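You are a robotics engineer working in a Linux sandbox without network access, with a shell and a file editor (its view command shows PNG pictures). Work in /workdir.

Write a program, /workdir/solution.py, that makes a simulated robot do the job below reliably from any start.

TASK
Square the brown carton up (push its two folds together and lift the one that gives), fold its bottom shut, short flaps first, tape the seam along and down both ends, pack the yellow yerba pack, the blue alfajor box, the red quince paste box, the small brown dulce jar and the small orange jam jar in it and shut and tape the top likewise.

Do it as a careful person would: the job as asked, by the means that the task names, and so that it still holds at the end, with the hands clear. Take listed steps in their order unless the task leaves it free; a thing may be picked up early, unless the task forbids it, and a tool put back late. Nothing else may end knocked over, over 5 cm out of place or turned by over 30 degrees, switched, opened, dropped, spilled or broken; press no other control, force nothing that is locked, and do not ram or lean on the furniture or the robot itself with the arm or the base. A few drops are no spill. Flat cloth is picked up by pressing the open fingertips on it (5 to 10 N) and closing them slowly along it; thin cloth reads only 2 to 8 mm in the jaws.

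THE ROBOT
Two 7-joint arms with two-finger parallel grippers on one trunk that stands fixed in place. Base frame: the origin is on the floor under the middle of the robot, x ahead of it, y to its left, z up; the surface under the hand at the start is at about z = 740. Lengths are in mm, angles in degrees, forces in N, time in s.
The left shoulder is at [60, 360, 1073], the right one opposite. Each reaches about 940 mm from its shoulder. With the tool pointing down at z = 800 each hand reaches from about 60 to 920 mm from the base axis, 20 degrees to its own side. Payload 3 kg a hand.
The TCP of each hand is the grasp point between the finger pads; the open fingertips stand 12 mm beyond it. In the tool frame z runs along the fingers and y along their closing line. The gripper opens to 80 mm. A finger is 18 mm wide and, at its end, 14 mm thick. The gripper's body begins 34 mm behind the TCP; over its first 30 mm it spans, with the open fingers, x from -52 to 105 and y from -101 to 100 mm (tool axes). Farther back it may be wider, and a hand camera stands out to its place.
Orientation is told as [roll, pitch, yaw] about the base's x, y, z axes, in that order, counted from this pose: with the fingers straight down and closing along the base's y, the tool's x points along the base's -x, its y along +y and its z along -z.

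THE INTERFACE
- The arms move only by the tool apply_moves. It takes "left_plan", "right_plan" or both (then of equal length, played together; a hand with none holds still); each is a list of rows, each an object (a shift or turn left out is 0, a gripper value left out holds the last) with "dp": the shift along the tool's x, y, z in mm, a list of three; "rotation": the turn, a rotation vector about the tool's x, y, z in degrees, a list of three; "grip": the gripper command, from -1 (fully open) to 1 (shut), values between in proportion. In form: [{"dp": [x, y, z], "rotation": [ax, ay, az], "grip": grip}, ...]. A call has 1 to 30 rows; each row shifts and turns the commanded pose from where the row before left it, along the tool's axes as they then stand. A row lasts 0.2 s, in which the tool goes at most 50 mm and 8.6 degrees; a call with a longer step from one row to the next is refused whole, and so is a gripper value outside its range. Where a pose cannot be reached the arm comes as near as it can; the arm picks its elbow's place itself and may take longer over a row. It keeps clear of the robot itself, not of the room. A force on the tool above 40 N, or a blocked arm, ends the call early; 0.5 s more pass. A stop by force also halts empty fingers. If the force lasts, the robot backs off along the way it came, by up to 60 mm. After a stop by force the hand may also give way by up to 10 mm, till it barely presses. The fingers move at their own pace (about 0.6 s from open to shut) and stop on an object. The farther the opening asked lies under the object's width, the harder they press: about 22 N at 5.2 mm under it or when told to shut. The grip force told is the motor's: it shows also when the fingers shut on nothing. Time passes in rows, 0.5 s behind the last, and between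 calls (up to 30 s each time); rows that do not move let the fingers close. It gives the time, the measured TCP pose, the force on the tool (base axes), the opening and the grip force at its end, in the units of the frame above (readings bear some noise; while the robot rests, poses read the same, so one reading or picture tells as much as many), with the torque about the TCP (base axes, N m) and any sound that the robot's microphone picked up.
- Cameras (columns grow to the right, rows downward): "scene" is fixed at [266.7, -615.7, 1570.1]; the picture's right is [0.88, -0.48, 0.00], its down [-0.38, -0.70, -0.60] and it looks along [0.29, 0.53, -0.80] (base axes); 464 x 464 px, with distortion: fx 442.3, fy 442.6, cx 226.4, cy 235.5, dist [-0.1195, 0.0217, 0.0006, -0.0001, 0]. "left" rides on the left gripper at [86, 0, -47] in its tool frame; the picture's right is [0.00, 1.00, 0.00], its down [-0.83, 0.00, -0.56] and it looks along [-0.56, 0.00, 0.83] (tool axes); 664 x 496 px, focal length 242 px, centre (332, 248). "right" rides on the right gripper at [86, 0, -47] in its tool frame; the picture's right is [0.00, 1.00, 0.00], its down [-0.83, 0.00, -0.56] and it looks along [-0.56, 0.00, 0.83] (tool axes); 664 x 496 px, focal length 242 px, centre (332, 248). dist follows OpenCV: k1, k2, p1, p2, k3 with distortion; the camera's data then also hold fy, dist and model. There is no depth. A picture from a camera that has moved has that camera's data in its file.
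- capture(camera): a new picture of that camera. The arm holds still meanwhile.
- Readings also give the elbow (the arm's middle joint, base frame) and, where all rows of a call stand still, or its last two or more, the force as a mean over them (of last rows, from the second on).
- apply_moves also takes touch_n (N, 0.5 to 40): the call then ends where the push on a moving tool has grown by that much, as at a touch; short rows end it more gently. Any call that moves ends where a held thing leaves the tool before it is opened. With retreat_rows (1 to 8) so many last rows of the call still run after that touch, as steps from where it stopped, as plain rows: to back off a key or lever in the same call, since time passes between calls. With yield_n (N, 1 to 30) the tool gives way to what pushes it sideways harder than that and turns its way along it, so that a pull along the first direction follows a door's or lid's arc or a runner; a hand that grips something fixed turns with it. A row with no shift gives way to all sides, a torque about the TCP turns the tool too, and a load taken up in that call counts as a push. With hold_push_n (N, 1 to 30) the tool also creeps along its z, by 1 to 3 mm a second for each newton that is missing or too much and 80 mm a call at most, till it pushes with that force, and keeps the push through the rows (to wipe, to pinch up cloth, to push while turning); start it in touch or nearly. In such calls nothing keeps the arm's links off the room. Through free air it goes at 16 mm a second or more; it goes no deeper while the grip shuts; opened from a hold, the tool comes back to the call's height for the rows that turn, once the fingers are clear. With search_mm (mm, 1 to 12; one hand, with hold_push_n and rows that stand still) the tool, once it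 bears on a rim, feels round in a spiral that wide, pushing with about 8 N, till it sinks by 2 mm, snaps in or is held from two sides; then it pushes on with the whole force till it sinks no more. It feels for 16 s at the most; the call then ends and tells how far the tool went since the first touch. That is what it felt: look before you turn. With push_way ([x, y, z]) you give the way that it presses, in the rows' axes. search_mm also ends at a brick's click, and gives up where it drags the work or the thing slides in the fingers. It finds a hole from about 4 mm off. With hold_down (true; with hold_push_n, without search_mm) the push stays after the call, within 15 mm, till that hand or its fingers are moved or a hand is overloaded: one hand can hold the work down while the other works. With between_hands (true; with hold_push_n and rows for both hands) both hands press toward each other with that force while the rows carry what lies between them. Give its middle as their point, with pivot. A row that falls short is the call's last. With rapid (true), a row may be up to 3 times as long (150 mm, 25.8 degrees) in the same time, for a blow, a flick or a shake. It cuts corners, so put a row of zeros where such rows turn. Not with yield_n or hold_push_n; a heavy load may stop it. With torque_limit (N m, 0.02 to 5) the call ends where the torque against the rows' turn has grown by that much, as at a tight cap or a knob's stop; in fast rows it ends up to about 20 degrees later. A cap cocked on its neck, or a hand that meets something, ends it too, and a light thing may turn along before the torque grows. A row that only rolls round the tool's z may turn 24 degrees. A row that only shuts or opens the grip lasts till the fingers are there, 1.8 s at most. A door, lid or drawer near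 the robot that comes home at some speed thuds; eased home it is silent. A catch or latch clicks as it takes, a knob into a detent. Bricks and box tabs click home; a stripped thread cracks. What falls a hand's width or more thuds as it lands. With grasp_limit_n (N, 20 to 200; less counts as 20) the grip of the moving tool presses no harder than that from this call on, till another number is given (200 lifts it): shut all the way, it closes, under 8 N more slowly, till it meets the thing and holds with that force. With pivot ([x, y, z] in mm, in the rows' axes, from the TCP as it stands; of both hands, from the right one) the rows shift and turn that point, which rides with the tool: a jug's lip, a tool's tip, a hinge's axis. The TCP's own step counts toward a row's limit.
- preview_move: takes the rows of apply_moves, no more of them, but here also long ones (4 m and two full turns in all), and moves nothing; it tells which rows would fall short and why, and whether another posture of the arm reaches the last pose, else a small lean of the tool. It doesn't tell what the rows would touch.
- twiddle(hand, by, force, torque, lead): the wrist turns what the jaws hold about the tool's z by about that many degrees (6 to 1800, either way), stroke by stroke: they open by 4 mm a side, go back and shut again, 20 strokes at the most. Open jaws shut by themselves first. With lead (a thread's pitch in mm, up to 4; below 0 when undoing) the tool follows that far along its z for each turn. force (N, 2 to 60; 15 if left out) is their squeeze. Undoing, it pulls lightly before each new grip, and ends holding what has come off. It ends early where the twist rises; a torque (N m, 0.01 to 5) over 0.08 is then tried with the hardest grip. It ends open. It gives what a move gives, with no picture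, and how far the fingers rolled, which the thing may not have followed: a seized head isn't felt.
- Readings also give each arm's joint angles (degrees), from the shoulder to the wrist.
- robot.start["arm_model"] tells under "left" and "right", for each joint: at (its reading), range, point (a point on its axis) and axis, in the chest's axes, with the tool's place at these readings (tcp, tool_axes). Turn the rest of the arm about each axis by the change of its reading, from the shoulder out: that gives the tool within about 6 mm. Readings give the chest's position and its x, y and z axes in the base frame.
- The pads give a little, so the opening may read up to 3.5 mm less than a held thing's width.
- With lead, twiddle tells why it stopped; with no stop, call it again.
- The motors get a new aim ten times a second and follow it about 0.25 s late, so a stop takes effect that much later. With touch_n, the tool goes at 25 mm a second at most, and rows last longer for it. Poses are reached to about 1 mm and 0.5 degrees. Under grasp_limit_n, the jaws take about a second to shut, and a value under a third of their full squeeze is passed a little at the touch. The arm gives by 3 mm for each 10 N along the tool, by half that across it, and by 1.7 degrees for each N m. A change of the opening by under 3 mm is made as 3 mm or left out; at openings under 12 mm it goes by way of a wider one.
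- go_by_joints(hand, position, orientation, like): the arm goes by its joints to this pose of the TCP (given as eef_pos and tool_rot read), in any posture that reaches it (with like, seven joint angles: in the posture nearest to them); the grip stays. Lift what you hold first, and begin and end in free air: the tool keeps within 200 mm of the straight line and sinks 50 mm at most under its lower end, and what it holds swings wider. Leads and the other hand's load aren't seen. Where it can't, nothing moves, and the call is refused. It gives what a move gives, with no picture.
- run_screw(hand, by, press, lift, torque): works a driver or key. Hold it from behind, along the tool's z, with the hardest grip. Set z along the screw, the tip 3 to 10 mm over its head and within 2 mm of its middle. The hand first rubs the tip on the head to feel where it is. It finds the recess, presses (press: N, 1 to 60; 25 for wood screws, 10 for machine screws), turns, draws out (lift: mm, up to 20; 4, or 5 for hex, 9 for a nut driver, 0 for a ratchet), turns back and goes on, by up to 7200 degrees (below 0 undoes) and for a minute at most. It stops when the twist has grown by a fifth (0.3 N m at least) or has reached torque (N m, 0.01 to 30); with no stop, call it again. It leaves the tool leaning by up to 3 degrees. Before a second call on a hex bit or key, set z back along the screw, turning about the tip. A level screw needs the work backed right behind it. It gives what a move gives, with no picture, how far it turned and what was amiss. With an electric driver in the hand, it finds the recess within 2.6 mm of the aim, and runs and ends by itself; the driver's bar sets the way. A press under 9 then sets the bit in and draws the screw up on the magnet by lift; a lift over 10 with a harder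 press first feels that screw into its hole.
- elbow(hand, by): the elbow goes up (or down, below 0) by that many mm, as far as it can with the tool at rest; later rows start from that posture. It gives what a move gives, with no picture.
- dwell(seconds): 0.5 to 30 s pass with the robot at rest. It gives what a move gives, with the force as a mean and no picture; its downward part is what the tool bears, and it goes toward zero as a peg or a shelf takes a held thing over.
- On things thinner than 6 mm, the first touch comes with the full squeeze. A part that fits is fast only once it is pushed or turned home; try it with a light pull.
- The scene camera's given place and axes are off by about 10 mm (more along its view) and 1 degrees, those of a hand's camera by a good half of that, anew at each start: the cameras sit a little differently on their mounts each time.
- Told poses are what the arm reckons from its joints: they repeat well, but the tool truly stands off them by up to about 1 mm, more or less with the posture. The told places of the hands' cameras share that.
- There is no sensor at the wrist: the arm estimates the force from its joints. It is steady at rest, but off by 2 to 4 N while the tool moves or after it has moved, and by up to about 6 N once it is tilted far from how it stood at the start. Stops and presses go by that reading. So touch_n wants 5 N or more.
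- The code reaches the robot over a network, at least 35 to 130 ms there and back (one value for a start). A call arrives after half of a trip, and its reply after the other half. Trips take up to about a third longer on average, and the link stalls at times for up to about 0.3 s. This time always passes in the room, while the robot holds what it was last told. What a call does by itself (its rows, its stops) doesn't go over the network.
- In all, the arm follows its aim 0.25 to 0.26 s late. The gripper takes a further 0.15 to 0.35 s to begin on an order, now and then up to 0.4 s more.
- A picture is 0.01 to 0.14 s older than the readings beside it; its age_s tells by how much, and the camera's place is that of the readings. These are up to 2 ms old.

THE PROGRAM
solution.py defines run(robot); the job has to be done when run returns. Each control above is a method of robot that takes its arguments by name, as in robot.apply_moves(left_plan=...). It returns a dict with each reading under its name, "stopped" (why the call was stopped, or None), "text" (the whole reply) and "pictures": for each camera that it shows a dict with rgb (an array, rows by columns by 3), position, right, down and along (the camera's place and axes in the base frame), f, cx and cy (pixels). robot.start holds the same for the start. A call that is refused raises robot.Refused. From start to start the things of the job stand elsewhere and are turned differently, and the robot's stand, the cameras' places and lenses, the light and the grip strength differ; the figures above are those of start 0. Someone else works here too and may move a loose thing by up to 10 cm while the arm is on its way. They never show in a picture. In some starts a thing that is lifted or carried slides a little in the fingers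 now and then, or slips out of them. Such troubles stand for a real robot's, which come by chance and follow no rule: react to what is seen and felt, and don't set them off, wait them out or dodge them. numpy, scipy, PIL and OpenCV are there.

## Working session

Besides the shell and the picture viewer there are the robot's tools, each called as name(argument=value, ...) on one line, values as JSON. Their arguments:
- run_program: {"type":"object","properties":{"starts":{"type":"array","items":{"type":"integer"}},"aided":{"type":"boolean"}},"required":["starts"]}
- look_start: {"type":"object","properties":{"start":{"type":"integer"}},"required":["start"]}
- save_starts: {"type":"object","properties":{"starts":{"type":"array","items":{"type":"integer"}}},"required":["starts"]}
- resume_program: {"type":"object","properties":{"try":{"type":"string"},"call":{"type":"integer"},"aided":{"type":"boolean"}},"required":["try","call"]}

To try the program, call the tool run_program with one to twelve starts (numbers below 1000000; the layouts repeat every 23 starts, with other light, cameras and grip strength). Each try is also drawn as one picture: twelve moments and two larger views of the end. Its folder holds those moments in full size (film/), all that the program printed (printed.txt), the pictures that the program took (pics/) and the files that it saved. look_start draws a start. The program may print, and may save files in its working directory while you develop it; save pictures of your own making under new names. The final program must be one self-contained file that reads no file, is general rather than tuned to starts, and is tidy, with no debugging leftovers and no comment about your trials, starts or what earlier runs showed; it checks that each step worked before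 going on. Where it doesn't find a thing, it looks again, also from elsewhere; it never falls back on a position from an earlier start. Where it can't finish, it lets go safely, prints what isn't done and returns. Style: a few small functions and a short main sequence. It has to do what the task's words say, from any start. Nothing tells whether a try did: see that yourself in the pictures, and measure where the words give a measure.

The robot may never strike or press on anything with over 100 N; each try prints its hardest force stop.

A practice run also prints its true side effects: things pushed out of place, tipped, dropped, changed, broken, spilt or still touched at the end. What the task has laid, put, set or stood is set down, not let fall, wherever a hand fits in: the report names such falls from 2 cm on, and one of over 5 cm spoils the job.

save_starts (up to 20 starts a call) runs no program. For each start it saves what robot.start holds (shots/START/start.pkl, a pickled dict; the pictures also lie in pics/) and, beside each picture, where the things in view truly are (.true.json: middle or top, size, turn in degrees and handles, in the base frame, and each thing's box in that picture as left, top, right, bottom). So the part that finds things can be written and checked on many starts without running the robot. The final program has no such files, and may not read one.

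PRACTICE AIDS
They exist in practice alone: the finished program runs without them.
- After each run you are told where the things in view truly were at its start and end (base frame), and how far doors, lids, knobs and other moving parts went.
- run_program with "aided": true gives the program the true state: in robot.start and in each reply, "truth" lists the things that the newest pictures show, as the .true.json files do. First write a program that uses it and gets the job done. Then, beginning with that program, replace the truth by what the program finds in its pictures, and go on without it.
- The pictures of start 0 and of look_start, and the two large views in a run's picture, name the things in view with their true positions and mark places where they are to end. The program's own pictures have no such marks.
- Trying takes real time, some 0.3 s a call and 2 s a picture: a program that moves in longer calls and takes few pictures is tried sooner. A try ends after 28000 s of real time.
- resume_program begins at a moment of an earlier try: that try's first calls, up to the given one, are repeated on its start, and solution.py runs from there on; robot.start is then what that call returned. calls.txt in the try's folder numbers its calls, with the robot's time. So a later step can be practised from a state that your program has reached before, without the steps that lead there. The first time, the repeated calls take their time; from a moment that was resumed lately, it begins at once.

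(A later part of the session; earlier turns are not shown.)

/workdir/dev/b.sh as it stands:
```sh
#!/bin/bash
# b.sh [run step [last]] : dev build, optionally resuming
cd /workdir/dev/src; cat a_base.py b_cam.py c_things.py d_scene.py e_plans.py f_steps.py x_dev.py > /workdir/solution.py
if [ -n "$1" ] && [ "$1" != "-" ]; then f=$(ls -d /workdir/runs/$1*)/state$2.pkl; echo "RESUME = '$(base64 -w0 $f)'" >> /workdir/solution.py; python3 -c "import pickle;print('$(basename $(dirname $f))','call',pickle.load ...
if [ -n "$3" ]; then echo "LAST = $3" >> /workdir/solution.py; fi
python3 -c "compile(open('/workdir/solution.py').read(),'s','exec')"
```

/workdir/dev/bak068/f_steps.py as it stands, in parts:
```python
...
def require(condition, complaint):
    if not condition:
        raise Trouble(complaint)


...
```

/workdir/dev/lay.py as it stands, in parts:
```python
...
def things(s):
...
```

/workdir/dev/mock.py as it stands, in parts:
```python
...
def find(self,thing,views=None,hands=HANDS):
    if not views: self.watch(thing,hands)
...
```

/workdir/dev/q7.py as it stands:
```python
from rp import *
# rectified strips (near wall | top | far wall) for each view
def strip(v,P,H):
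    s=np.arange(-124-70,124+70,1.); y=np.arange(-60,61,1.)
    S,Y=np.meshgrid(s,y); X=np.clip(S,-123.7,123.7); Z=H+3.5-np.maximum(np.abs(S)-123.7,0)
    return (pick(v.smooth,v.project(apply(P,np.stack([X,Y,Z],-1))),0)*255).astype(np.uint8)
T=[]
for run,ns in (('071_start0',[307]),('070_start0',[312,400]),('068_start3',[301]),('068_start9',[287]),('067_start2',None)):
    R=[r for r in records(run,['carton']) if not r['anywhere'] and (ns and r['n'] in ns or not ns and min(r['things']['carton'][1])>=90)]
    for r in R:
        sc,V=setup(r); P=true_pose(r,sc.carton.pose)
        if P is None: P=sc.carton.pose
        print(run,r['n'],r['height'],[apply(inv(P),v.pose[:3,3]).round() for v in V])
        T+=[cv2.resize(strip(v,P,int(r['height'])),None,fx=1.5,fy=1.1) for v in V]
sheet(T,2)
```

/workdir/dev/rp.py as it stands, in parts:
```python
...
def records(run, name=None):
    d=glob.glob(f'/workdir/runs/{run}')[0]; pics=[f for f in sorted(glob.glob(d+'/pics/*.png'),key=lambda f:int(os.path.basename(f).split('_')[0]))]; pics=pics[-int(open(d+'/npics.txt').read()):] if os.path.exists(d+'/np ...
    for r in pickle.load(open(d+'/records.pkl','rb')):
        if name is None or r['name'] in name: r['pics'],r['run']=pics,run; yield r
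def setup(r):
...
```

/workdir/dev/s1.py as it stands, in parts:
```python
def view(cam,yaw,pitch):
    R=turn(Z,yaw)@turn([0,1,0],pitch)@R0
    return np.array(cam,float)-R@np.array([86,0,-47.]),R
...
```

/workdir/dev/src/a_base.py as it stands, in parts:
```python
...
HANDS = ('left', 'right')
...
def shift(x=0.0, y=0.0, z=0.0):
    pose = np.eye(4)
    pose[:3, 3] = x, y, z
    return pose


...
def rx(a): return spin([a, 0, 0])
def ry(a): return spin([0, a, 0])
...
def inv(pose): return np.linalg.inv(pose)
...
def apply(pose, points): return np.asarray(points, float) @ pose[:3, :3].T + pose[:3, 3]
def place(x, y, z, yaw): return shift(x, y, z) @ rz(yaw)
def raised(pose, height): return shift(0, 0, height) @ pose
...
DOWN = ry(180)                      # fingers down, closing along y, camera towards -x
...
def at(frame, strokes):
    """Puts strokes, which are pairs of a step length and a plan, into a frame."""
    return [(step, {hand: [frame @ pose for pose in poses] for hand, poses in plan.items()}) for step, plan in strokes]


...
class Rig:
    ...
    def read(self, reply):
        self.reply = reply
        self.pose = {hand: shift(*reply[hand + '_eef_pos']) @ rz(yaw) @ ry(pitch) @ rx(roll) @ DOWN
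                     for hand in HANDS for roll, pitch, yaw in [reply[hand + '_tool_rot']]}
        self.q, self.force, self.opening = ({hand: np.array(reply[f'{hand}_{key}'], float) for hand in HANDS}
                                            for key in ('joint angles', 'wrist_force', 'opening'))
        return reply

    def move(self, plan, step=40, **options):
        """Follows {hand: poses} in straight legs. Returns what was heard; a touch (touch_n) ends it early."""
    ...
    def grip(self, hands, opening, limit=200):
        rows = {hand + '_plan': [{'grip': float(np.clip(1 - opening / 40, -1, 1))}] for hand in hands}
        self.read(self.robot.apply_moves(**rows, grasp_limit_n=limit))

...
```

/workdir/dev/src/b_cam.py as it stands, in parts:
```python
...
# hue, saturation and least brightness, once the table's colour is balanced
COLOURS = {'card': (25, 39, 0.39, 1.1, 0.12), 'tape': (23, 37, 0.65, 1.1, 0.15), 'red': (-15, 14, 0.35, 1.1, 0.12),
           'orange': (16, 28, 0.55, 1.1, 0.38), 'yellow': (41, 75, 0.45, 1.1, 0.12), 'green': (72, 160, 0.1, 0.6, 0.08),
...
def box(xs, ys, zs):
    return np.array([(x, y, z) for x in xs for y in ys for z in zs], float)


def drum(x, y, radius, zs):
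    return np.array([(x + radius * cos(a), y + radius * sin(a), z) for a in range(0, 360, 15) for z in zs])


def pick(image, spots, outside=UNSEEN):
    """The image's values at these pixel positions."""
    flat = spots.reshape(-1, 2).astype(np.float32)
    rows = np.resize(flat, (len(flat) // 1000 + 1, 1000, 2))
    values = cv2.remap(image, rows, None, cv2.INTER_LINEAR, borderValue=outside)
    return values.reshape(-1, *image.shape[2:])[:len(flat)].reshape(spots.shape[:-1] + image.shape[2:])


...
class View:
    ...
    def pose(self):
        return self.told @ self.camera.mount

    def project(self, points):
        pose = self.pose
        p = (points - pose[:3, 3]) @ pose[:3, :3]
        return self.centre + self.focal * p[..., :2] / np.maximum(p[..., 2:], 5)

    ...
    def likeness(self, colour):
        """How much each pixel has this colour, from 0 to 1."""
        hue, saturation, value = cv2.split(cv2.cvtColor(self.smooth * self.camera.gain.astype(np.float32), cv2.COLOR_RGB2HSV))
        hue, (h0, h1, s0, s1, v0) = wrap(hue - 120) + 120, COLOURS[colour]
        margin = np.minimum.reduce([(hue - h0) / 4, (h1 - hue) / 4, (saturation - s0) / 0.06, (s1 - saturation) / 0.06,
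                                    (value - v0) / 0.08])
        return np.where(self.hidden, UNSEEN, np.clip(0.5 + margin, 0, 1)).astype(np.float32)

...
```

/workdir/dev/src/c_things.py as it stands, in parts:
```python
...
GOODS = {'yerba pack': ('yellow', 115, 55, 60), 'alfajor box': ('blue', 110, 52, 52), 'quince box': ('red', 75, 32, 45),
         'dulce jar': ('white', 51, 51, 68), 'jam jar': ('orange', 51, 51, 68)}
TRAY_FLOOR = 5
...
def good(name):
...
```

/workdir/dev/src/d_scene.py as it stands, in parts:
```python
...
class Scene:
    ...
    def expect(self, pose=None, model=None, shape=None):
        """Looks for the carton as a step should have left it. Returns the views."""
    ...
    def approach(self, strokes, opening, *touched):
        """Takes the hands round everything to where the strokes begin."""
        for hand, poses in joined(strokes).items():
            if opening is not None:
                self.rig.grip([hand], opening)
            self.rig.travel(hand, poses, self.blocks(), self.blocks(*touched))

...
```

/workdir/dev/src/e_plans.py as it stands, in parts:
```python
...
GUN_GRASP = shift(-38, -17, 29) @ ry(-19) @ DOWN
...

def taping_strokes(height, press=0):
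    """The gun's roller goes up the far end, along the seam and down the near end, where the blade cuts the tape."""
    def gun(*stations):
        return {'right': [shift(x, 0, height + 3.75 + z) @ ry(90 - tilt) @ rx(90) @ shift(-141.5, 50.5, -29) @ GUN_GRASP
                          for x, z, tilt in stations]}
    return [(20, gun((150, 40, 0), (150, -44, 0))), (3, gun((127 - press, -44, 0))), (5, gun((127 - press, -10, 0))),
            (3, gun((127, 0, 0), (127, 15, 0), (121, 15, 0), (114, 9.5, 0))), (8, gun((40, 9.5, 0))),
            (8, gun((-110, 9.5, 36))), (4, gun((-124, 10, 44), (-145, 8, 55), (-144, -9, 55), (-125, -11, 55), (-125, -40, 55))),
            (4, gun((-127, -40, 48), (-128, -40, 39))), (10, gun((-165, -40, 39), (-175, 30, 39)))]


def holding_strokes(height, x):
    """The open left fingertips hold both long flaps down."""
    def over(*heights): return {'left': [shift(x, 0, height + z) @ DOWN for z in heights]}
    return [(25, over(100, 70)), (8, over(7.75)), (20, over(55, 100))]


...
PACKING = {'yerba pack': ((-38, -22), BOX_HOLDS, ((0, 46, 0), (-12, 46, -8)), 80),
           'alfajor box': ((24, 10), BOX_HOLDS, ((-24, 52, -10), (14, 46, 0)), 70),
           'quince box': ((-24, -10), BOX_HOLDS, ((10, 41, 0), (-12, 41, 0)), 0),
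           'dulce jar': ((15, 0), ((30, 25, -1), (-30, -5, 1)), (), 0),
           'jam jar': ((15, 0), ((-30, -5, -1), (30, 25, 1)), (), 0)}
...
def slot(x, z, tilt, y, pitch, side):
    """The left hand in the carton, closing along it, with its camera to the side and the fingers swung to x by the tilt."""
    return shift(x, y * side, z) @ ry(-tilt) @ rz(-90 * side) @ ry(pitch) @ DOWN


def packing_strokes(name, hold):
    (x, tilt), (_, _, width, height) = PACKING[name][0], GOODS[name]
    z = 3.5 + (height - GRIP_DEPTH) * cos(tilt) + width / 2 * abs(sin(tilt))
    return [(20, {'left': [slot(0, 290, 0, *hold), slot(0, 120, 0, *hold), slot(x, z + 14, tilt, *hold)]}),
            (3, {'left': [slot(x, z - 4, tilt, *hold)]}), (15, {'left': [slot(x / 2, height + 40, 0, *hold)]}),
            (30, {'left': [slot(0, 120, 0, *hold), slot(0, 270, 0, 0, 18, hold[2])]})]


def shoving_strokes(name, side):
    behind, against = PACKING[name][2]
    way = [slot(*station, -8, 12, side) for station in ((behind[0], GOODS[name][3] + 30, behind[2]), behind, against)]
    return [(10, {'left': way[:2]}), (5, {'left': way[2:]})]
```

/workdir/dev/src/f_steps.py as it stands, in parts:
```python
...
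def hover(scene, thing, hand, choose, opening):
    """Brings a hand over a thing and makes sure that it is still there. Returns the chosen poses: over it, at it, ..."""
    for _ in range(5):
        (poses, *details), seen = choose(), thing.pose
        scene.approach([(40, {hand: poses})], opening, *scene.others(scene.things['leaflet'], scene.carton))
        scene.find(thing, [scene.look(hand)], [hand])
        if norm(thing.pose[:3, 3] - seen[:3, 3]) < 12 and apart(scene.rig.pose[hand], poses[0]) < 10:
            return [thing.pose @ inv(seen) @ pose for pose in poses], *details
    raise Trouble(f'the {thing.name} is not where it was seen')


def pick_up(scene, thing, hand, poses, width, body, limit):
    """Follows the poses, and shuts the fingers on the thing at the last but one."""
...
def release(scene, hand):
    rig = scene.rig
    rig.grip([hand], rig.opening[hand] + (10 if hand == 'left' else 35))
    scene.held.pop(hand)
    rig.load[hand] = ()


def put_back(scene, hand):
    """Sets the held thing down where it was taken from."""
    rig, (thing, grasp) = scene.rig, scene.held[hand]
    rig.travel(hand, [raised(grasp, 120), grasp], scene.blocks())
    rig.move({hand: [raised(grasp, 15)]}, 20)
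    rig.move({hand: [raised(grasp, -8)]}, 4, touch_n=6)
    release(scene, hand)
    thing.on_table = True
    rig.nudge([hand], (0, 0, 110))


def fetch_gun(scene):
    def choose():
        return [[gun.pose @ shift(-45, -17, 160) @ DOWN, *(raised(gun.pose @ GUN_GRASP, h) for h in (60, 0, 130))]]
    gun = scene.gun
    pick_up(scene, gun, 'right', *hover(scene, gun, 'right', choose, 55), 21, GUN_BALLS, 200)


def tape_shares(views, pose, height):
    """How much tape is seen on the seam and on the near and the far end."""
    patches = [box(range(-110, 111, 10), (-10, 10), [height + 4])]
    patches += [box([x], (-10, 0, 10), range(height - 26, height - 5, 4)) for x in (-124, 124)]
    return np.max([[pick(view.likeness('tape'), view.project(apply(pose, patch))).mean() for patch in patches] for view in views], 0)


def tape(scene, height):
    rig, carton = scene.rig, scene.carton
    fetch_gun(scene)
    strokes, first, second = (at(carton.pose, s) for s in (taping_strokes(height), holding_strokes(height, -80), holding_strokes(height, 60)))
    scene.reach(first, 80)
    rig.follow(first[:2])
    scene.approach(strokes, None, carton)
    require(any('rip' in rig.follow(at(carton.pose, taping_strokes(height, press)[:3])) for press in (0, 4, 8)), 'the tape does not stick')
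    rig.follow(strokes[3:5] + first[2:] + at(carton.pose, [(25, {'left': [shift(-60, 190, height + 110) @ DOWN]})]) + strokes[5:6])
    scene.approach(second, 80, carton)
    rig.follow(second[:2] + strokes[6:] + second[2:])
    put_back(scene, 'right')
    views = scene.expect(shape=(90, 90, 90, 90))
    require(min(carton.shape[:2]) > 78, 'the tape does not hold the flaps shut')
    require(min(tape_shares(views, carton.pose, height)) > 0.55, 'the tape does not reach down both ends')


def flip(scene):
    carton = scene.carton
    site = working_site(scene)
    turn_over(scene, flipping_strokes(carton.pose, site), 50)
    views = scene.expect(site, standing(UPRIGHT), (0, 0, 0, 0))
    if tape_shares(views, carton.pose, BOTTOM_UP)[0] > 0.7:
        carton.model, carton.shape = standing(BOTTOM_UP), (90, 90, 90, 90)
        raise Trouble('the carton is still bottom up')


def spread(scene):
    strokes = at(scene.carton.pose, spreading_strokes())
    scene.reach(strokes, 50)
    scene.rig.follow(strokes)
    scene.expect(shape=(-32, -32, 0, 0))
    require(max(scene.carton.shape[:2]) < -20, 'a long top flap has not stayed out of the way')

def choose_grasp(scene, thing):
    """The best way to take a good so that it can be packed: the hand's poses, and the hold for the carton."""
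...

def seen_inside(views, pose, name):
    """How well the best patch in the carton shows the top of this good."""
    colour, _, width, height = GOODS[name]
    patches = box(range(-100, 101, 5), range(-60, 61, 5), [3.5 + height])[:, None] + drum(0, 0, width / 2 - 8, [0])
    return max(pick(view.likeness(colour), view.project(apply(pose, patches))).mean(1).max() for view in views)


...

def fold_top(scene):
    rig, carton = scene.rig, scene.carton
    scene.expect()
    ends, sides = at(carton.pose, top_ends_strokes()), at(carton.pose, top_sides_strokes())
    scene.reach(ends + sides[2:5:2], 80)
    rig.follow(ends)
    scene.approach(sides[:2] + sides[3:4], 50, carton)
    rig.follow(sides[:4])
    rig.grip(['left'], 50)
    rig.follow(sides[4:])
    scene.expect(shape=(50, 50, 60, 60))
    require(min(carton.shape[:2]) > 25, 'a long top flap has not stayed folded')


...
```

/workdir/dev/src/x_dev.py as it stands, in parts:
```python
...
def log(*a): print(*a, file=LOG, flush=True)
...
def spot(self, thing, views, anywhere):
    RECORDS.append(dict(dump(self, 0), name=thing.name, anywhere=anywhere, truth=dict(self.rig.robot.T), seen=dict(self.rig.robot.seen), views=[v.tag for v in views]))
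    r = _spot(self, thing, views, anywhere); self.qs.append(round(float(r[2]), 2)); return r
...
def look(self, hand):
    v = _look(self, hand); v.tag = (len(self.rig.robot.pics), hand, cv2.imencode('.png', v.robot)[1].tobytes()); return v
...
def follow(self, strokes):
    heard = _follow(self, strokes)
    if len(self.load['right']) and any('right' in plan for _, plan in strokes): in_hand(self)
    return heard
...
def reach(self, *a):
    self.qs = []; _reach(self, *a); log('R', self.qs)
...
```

View /workdir/dev/a.png

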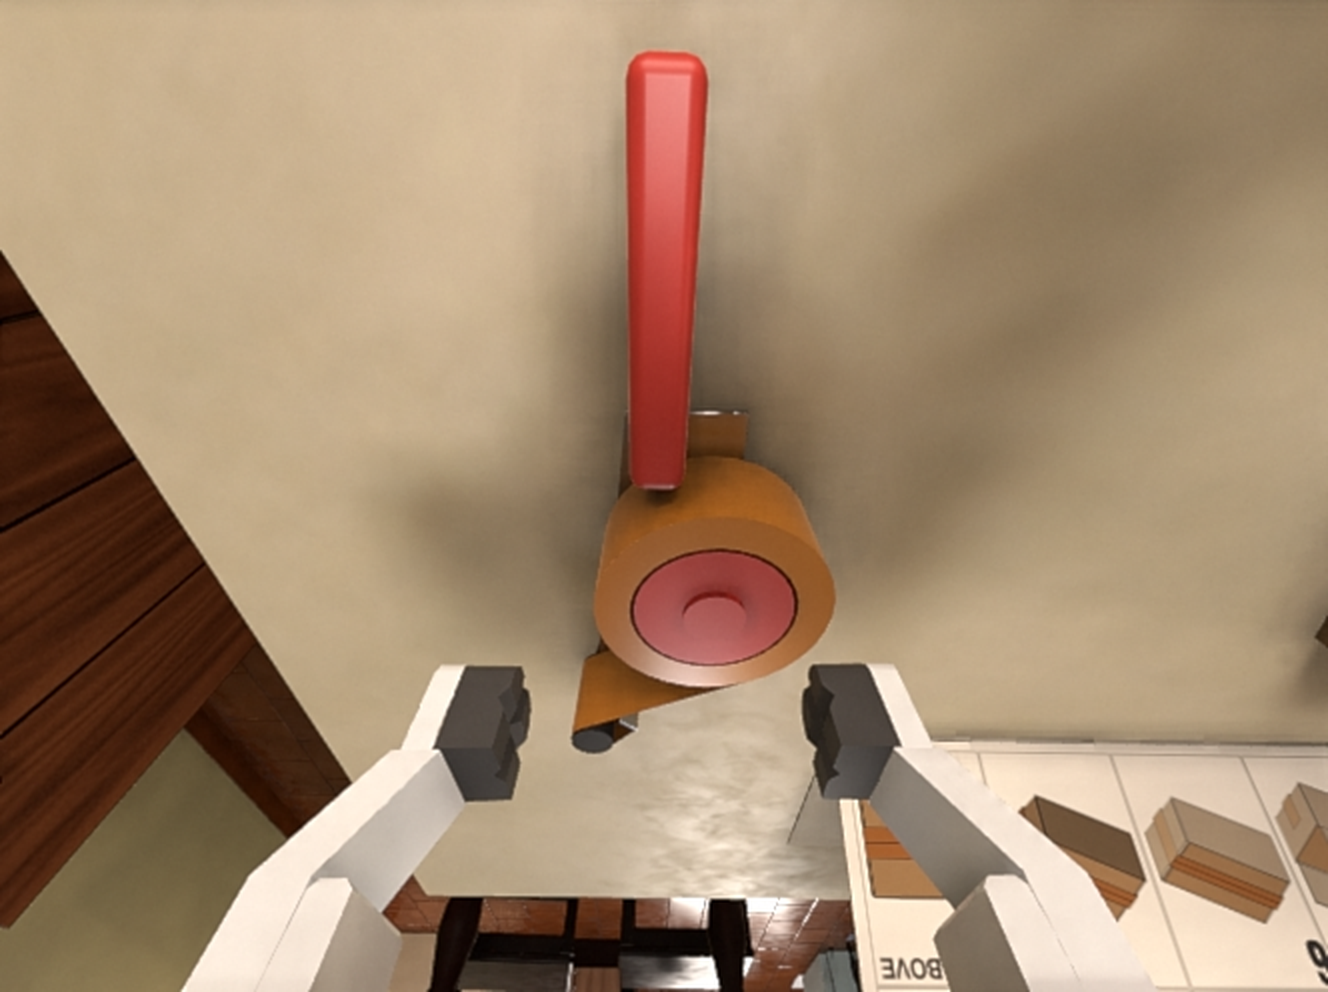

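```bash
cd /workdir/dev; sed -i "s/,('067_start2',None))/,('068_start0',[301]))/" q7.py; python3 q7.py >/dev/null
```

```text
(no output)
```

View /workdir/dev/a.png

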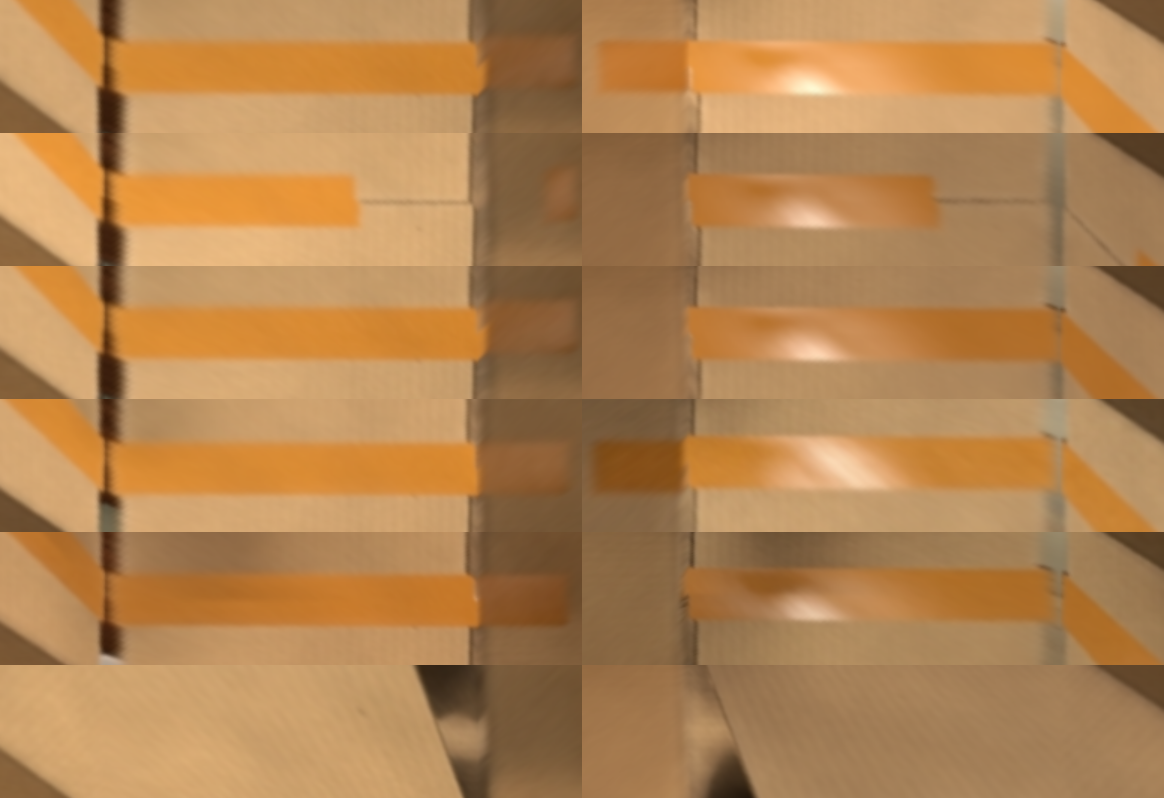

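```bash
cd /workdir/dev; python3 - <<'E'
import re
p='src/e_plans.py'; s=open(p).read()
a=s.index('def taping_strokes'); b=s.index('def holding_strokes')
s=s[:a]+'''def taping_strokes(height, press=0, longer=0):
    """The gun's roller goes up the far end, along the seam and down the near end, where the blade cuts the tape.

    On the ends the aim goes ever deeper, because the handle gives way in the fingers.
    """
    def gun(*stations):
        return {'right': [shift(x, 0, height + 3.75 + z) @ ry(90 - tilt) @ rx(90) @ shift(-141.5 - longer, 50.5, -29) @ GUN_GRASP
                          for x, z, tilt in stations]}
    return [(20, gun((150, 40, 0), (150, -42, 0))), (6, gun((126 - press, -42, 0), (118 - press, -6, 0))),
            (5, gun((118, 5, 0), (117, 21, 0), (108, 21, 0))), (1.5, gun((108, 2, 0))),
            (8, gun((102, 9.5, 0), (40, 9.5, 0))), (10, gun((-100, 8.5, 30))),
            (6, gun((-112, 5, 55), (-124, 5, 62), (-140, 3, 65), (-138, -8, 65))),
            (6, gun((-122, -12, 65), (-114, -40, 65))), (4, gun((-113, -42, 45))),
            (10, gun((-165, -40, 42), (-175, 30, 42)))]


'''+s[b:]
open(p,'w').write(s)
p='src/f_steps.py'; s=open(p).read()
a=s.index('def tape_shares'); b=s.index('def flip(')
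s=s[:a]+'''def tape_shares(views, pose, height):
    """How much of the seam, and of the way down the near and the far end, is redder than the card on both sides."""
    def redder(view, line):
        rgb = pick(view.smooth, view.project(apply(pose, line[:, None] + box([0], (-44, 0, 44), [0])))) + 0.01
        red = np.log(rgb[..., 0] / rgb[..., 1])
        return red[:, 1] - red[:, ::2].max(1) > 0.05

    ends = [box([x], [0], range(height - 30, height - 3, 2)) for x in (-124, 124)]
    lines = zip([box(range(-114, 115, 3), [0], [height + 4]), *ends], ((0, 0, 1), (-1, 0, 0), (1, 0, 0)))
    return [np.mean(np.any([redder(view, line) for view in views
                            if (apply(inv(pose), view.pose[:3, 3]) - line[0]) @ normal > 0], 0)) for line, normal in lines]


def lay_tape(scene, height):
    """One strip; the left hand keeps the flaps down and the carton in its place."""
    rig, carton = scene.rig, scene.carton
    strokes = at(carton.pose, taping_strokes(height))
    first, second = (at(carton.pose, holding_strokes(height, x)) for x in (-80, 60))
    scene.reach(first, 80)
    rig.follow(first[:2])
    scene.approach(strokes, None, carton)
    require(any('rip' in rig.follow(at(carton.pose, taping_strokes(height, press)[:2])) for press in (0, 5, 10)),
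            'the tape does not stick')
    rig.follow(strokes[2:3])
    rig.move(strokes[3][1], strokes[3][0], touch_n=7)
    longer = rig.pose['right'][2, 3] - strokes[3][1]['right'][0][2, 3] - 9.5     # the touch tells how the gun is held
    strokes = at(carton.pose, taping_strokes(height, longer=longer))
    aside = at(carton.pose, [(25, {'left': [shift(-60, 190, height + 110) @ DOWN]})])
    rig.follow(strokes[4:5] + first[2:] + aside + strokes[5:6])
    scene.approach(second, 80, carton)
    rig.follow(second[:2] + strokes[6:] + second[2:])


def tape(scene, height):
    fetch_gun(scene)
    lay_tape(scene, height)
    put_back(scene, 'right')
    views = scene.expect(shape=(90, 90, 90, 90))
    require(min(scene.carton.shape[:2]) > 78, 'the tape does not hold the flaps shut')
    seam, *ends = tape_shares(views, scene.carton.pose, height)
    require(seam > 0.93 and min(ends) > 0.7, 'the tape does not run along the seam and down both ends')


'''+s[b:]
s=s.replace("""    rig.move({hand: [raised(grasp, -8)]}, 4, touch_n=6)
    release(scene, hand)
""","""    rig.move({hand: [raised(grasp, -8)]}, 4, touch_n=6)
    rig.grip([hand], rig.opening[hand] + 10)
    rig.grip([hand], 0, 20)                     # straightens what has twisted in the fingers
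    release(scene, hand)
""")
s=s.replace("""    for _ in range(5):
        (poses, *details), seen""","""    thing.on_table = True
    for _ in range(5):
        (poses, *details), seen""")
a=s.index('def seen_inside'); b=s.index('def fold_top(')
s=s[:a]+'''def seen_inside(view, pose, name):
    """How well the best patch in the carton shows the top of this good."""
    colour, _, width, height = GOODS[name]
    patches = box(range(-100, 101, 5), range(-60, 61, 5), [3.5 + height])[:, None] + drum(0, 0, width / 2 - 8, [0])
    return pick(view.likeness(colour), view.project(apply(pose, patches))).mean(1).max()


def is_packed(scene, name):
    scene.rig.grip(['left'], 80)
    views = [scene.look(hand) for hand in HANDS]
    scene.find(scene.carton, views)
    return seen_inside(views[0], scene.carton.pose, name) > 0.55


def pack(scene, name):
    rig, carton, thing = scene.rig, scene.carton, scene.things[name]
    _, length, width, height = GOODS[name]
    if not thing.on_table:                      # it has left the fingers in an earlier attempt, perhaps in the carton
        scene.approach(at(carton.pose, [(30, {'left': [slot(0, 270, 0, 0, 18, -1)]})]), 80)
        if is_packed(scene, name):
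            return
    poses, hold = hover(scene, thing, 'left', lambda: choose_grasp(scene, thing), width + 18)
    body = np.array([(side * (length - width) / 2, 0, TRAY_FLOOR + height / 2, 40) for side in (-1, 0, 1)])
    pick_up(scene, thing, 'left', poses, width - 2, body, 20)
    strokes = at(carton.pose, packing_strokes(name, hold))
    scene.approach(strokes, None, carton)
    rig.follow(strokes[:1])
    rig.move(strokes[1][1], 3, touch_n=6)
    require(rig.opening['left'] > width - 10, f'the {name} has left the fingers')
    release(scene, 'left')
    rig.move({'left': [rig.aim['left'] @ shift(0, 0, -25)]}, 15)
    rig.follow(strokes[2:3])
    if PACKING[name][2]:
        rig.grip(['left'], 0)
        rig.follow(at(carton.pose, shoving_strokes(name, hold[2])))
        for share in (0.5, 1, 0.5):
            rig.grip(['left'], share * PACKING[name][3])
    rig.follow(strokes[3:])
    require(is_packed(scene, name), f'the {name} is not in the carton')


'''+s[b:]
open(p,'w').write(s)
p='src/b_cam.py'; s=open(p).read()
s=s.replace("""'card': (25, 39, 0.39, 1.1, 0.12), 'tape': (23, 37, 0.65, 1.1, 0.15), 'red'""","""'card': (25, 39, 0.39, 1.1, 0.12), 'red'""")
open(p,'w').write(s)
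E
cat > q8.py <<'E'
from rp import *
for run,ns in (('071_start0',[307]),('070_start0',[312,400]),('068_start3',[301,337]),('068_start9',[287,323]),('068_start0',[301])):
    for r in records(run,['carton']):
        if not r['anywhere'] and r['n'] in ns:
            sc,V=setup(r); P=sc.spot(sc.carton,V,False)[0]
            print(run,r['n'],r['height'],np.round(tape_shares(V,P,181),2).tolist())
E
python3 q8.py; cat mock.py
```

```text
071_start0 307 181.0 [1.0, 1.0, 1.0]
070_start0 312 181.0 [0.69, 0.0, 0.0]
070_start0 400 181.0 [1.0, 0.0, 1.0]
068_start3 301 181.0 [1.0, 1.0, 1.0]
068_start3 337 101.0 [0.08, 0.0, 0.0]
068_start9 287 181.0 [1.0, 0.0, 1.0]
068_start9 323 101.0 [0.17, 0.0, 0.0]
068_start0 301 181.0 [0.0, 0.0, 0.0]
import sys,json,time,numpy as np
SRC='/workdir/dev/src/'
for f in ('a_base','b_cam','c_things','d_scene','e_plans','f_steps'): exec(compile(open(SRC+f+'.py').read(),f,'exec'))
np.set_printoptions(suppress=True,precision=1,linewidth=200)
import pickle,warnings; warnings.simplefilter('ignore')
LAY=json.load(open('/workdir/dev/layouts.json'))
class Mock:
    class Refused(Exception): pass
    def __init__(s,start):
        S=pickle.load(open(f'/workdir/shots/{start}/start.pkl','rb')); s.q={h:np.array(S[h+'_joint angles']) for h in HANDS}
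        s.p={h:links(h,s.q[h][None])[2][0] for h in HANDS}; s.o={h:80. for h in HANDS}; s.start=s.rep(); s.n=0; s.low=99
    def rep(s,stop=None):
        r={'stopped':stop,'text':'heard rip'}
        for h in HANDS:
            e=Rotation.from_matrix((s.p[h]@DOWN)[:3,:3]).as_euler('xyz',degrees=True)
            r.update({h+'_eef_pos':s.p[h][:3,3],h+'_tool_rot':e,h+'_joint angles':s.q[h],h+'_wrist_force':[0,0,0],h+'_opening':s.o[h]})
        return r
    def apply_moves(s,left_plan=None,right_plan=None,**k):
        s.n+=1
        for h,rows in (('left',left_plan),('right',right_plan)):
            for r in rows or []:
                if 'grip' in r: s.o[h]=40*(1-r['grip']); continue
                p=s.p[h]@shift(*r['dp'])@spin(r['rotation']); q=postures(h,p)
                if not len(q): return s.rep('unreachable '+h)
                m=np.minimum(np.minimum(q-LOW,HIGH-q).min(1),15); E=links(h,q)[0]; d=np.maximum(np.abs(q-s.q[h])[:,3:].max(1),norm(E-links(h,s.q[h][None])[0])/4)
                j=(d-1.1*m+0.01*np.abs(q-s.q[h])[:,:3].sum(1)-0.1*E[:,2]).argmin()
                if d[j]>95: return s.rep(f'jump {h} {s.q[h]} {q[j]}')
                s.p[h],s.q[h]=p,q[j]
        return s.rep()
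    def dwell(s,seconds): return s.rep()
    def go_by_joints(s,hand,position,orientation,like):
        s.n+=1; s.q[hand]=np.array(like); s.p[hand]=links(hand,s.q[hand][None])[2][0]; return s.rep()
def survey(self):
    L=LAY[str(self.start)]; self.edge=L['edge']
    for n,t in self.things.items(): t.pose=place(*L[n][:2],TABLE,L[n][2]); t.on_table=True; self.top=TABLE
def find(self,thing,views=None,hands=HANDS):
    if not views: self.watch(thing,hands)
Scene.look=lambda s,h:None; Scene.find=find; require=lambda *a:None; tape_shares=lambda *a:[0]; seen_inside=lambda *a:1; Scene.spot=lambda s,t,v,a:(t.pose,t.shape,1)
STEPS[0]=('look',survey)
_cs=Scene.choose_site
def cs(self,places,costs,tasks,spheres,slide=None):
    t=time.time(); s=_cs(self,places,costs,tasks,spheres,slide); plans=[joined(k) for k in tasks]; B=self.blocks(self.carton,table=False)
    g=min([least_gap(swept([s],spheres),B)]+[least_gap(swept([s@p for p in P],HAND_BALLS),B) for pl in plans for P in pl.values()])
    m=[round(min(best_chain(h,[s@p for p in P],self.blocks(self.carton))[0] for h,P in pl.items())) for pl in plans]
    print(f'  ({s[0,3]:.0f} {s[1,3]:.0f} {heading(s):.0f}) g{g:.0f} m{m} {time.time()-t:.0f}s'.replace(', ',','),end='',flush=True); return s
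Scene.choose_site=cs
if __name__=='__main__':
  for st in map(int,sys.argv[1:]):
    Scene.start=st; r=Mock(st); t=time.time(); print(st,LAY[str(st)]['edge'],np.round(LAY[str(st)]['carton']),end=''); run(r); print(' calls',r.n,f'{time.time()-t:.0f}s')
```

```bash
cd /workdir/dev; sed -i 's/tape_shares=lambda \*a:\[0\]/tape_shares=lambda *a:[0,0,0]/' mock.py; (timeout 560 python3 mock.py 9 4 > m1.txt 2>&1 &  timeout 560 python3 mock.py 1 3 > m2.txt 2>&1; wait); cat m1.txt m2.txt
```

```text
9 202 [ 413. -165.   11.]  (449 -136 12) g12 m[21,19] 2s  (449 -136 12) g12 m[21,19] 2s  (453 -235 95) g26 m[27,20] 1s  (472 -182 26) g1 m[13,12,1,30,2,39,47,33,37,37,41,37] 8s  (472 -182 26) g1 m[13,12,1,30,2,39,47,33,37,37,41,37] 8sThe carton is packed and taped.
 calls 521 27s
4 496 [ 619. -287.   24.]  (589 -263 7) g34 m[41,38] 2s  (589 -263 7) g34 m[41,38] 2s  (607 -165 100) g32 m[31,21] 1s  (600 -160 18) g52 m[8,10,27,54,18,60,11,17,21,21,21,21] 32s  (600 -160 18) g52 m[8,10,27,54,18,60,11,17,21,21,21,21] 29sThe carton is packed and taped.
 calls 475 71s
1 496 [ 747. -172.  -22.]  (675 -173 -13) g30 m[25,38] 2s  (675 -173 -13) g30 m[25,38] 2s  (632 -183 95) g31 m[27,21] 1s  (600 -160 18) g33 m[8,10,27,54,18,60,11,17,21,21,21,21] 25s  (600 -160 18) g33 m[8,10,27,54,18,60,11,17,21,21,21,21] 24sThe carton is packed and taped.
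 calls 519 60s
3 400 [ 610. -235.    0.]  (630 -238 -19) g15 m[16,33] 2s  (630 -238 -19) g15 m[16,33] 2s  (551 -256 85) g32 m[27,29] 2s  (530 -246 22) g7 m[18,18,8,38,10,49,5,21,29,25,29,21] 6s  (530 -246 22) g7 m[18,18,8,38,10,49,5,21,29,25,29,21] 6sThe carton is packed and taped.
 calls 485 23s
```

```bash
cd /workdir/dev; cat >> src/x_dev.py <<'E'
_ts = taping_strokes
def taping_strokes(height, press=0, longer=0):
    if longer or press: log('L', press, round(longer, 1))
    return _ts(height, press, longer)
E
./b.sh
```

```text
(no output)
```

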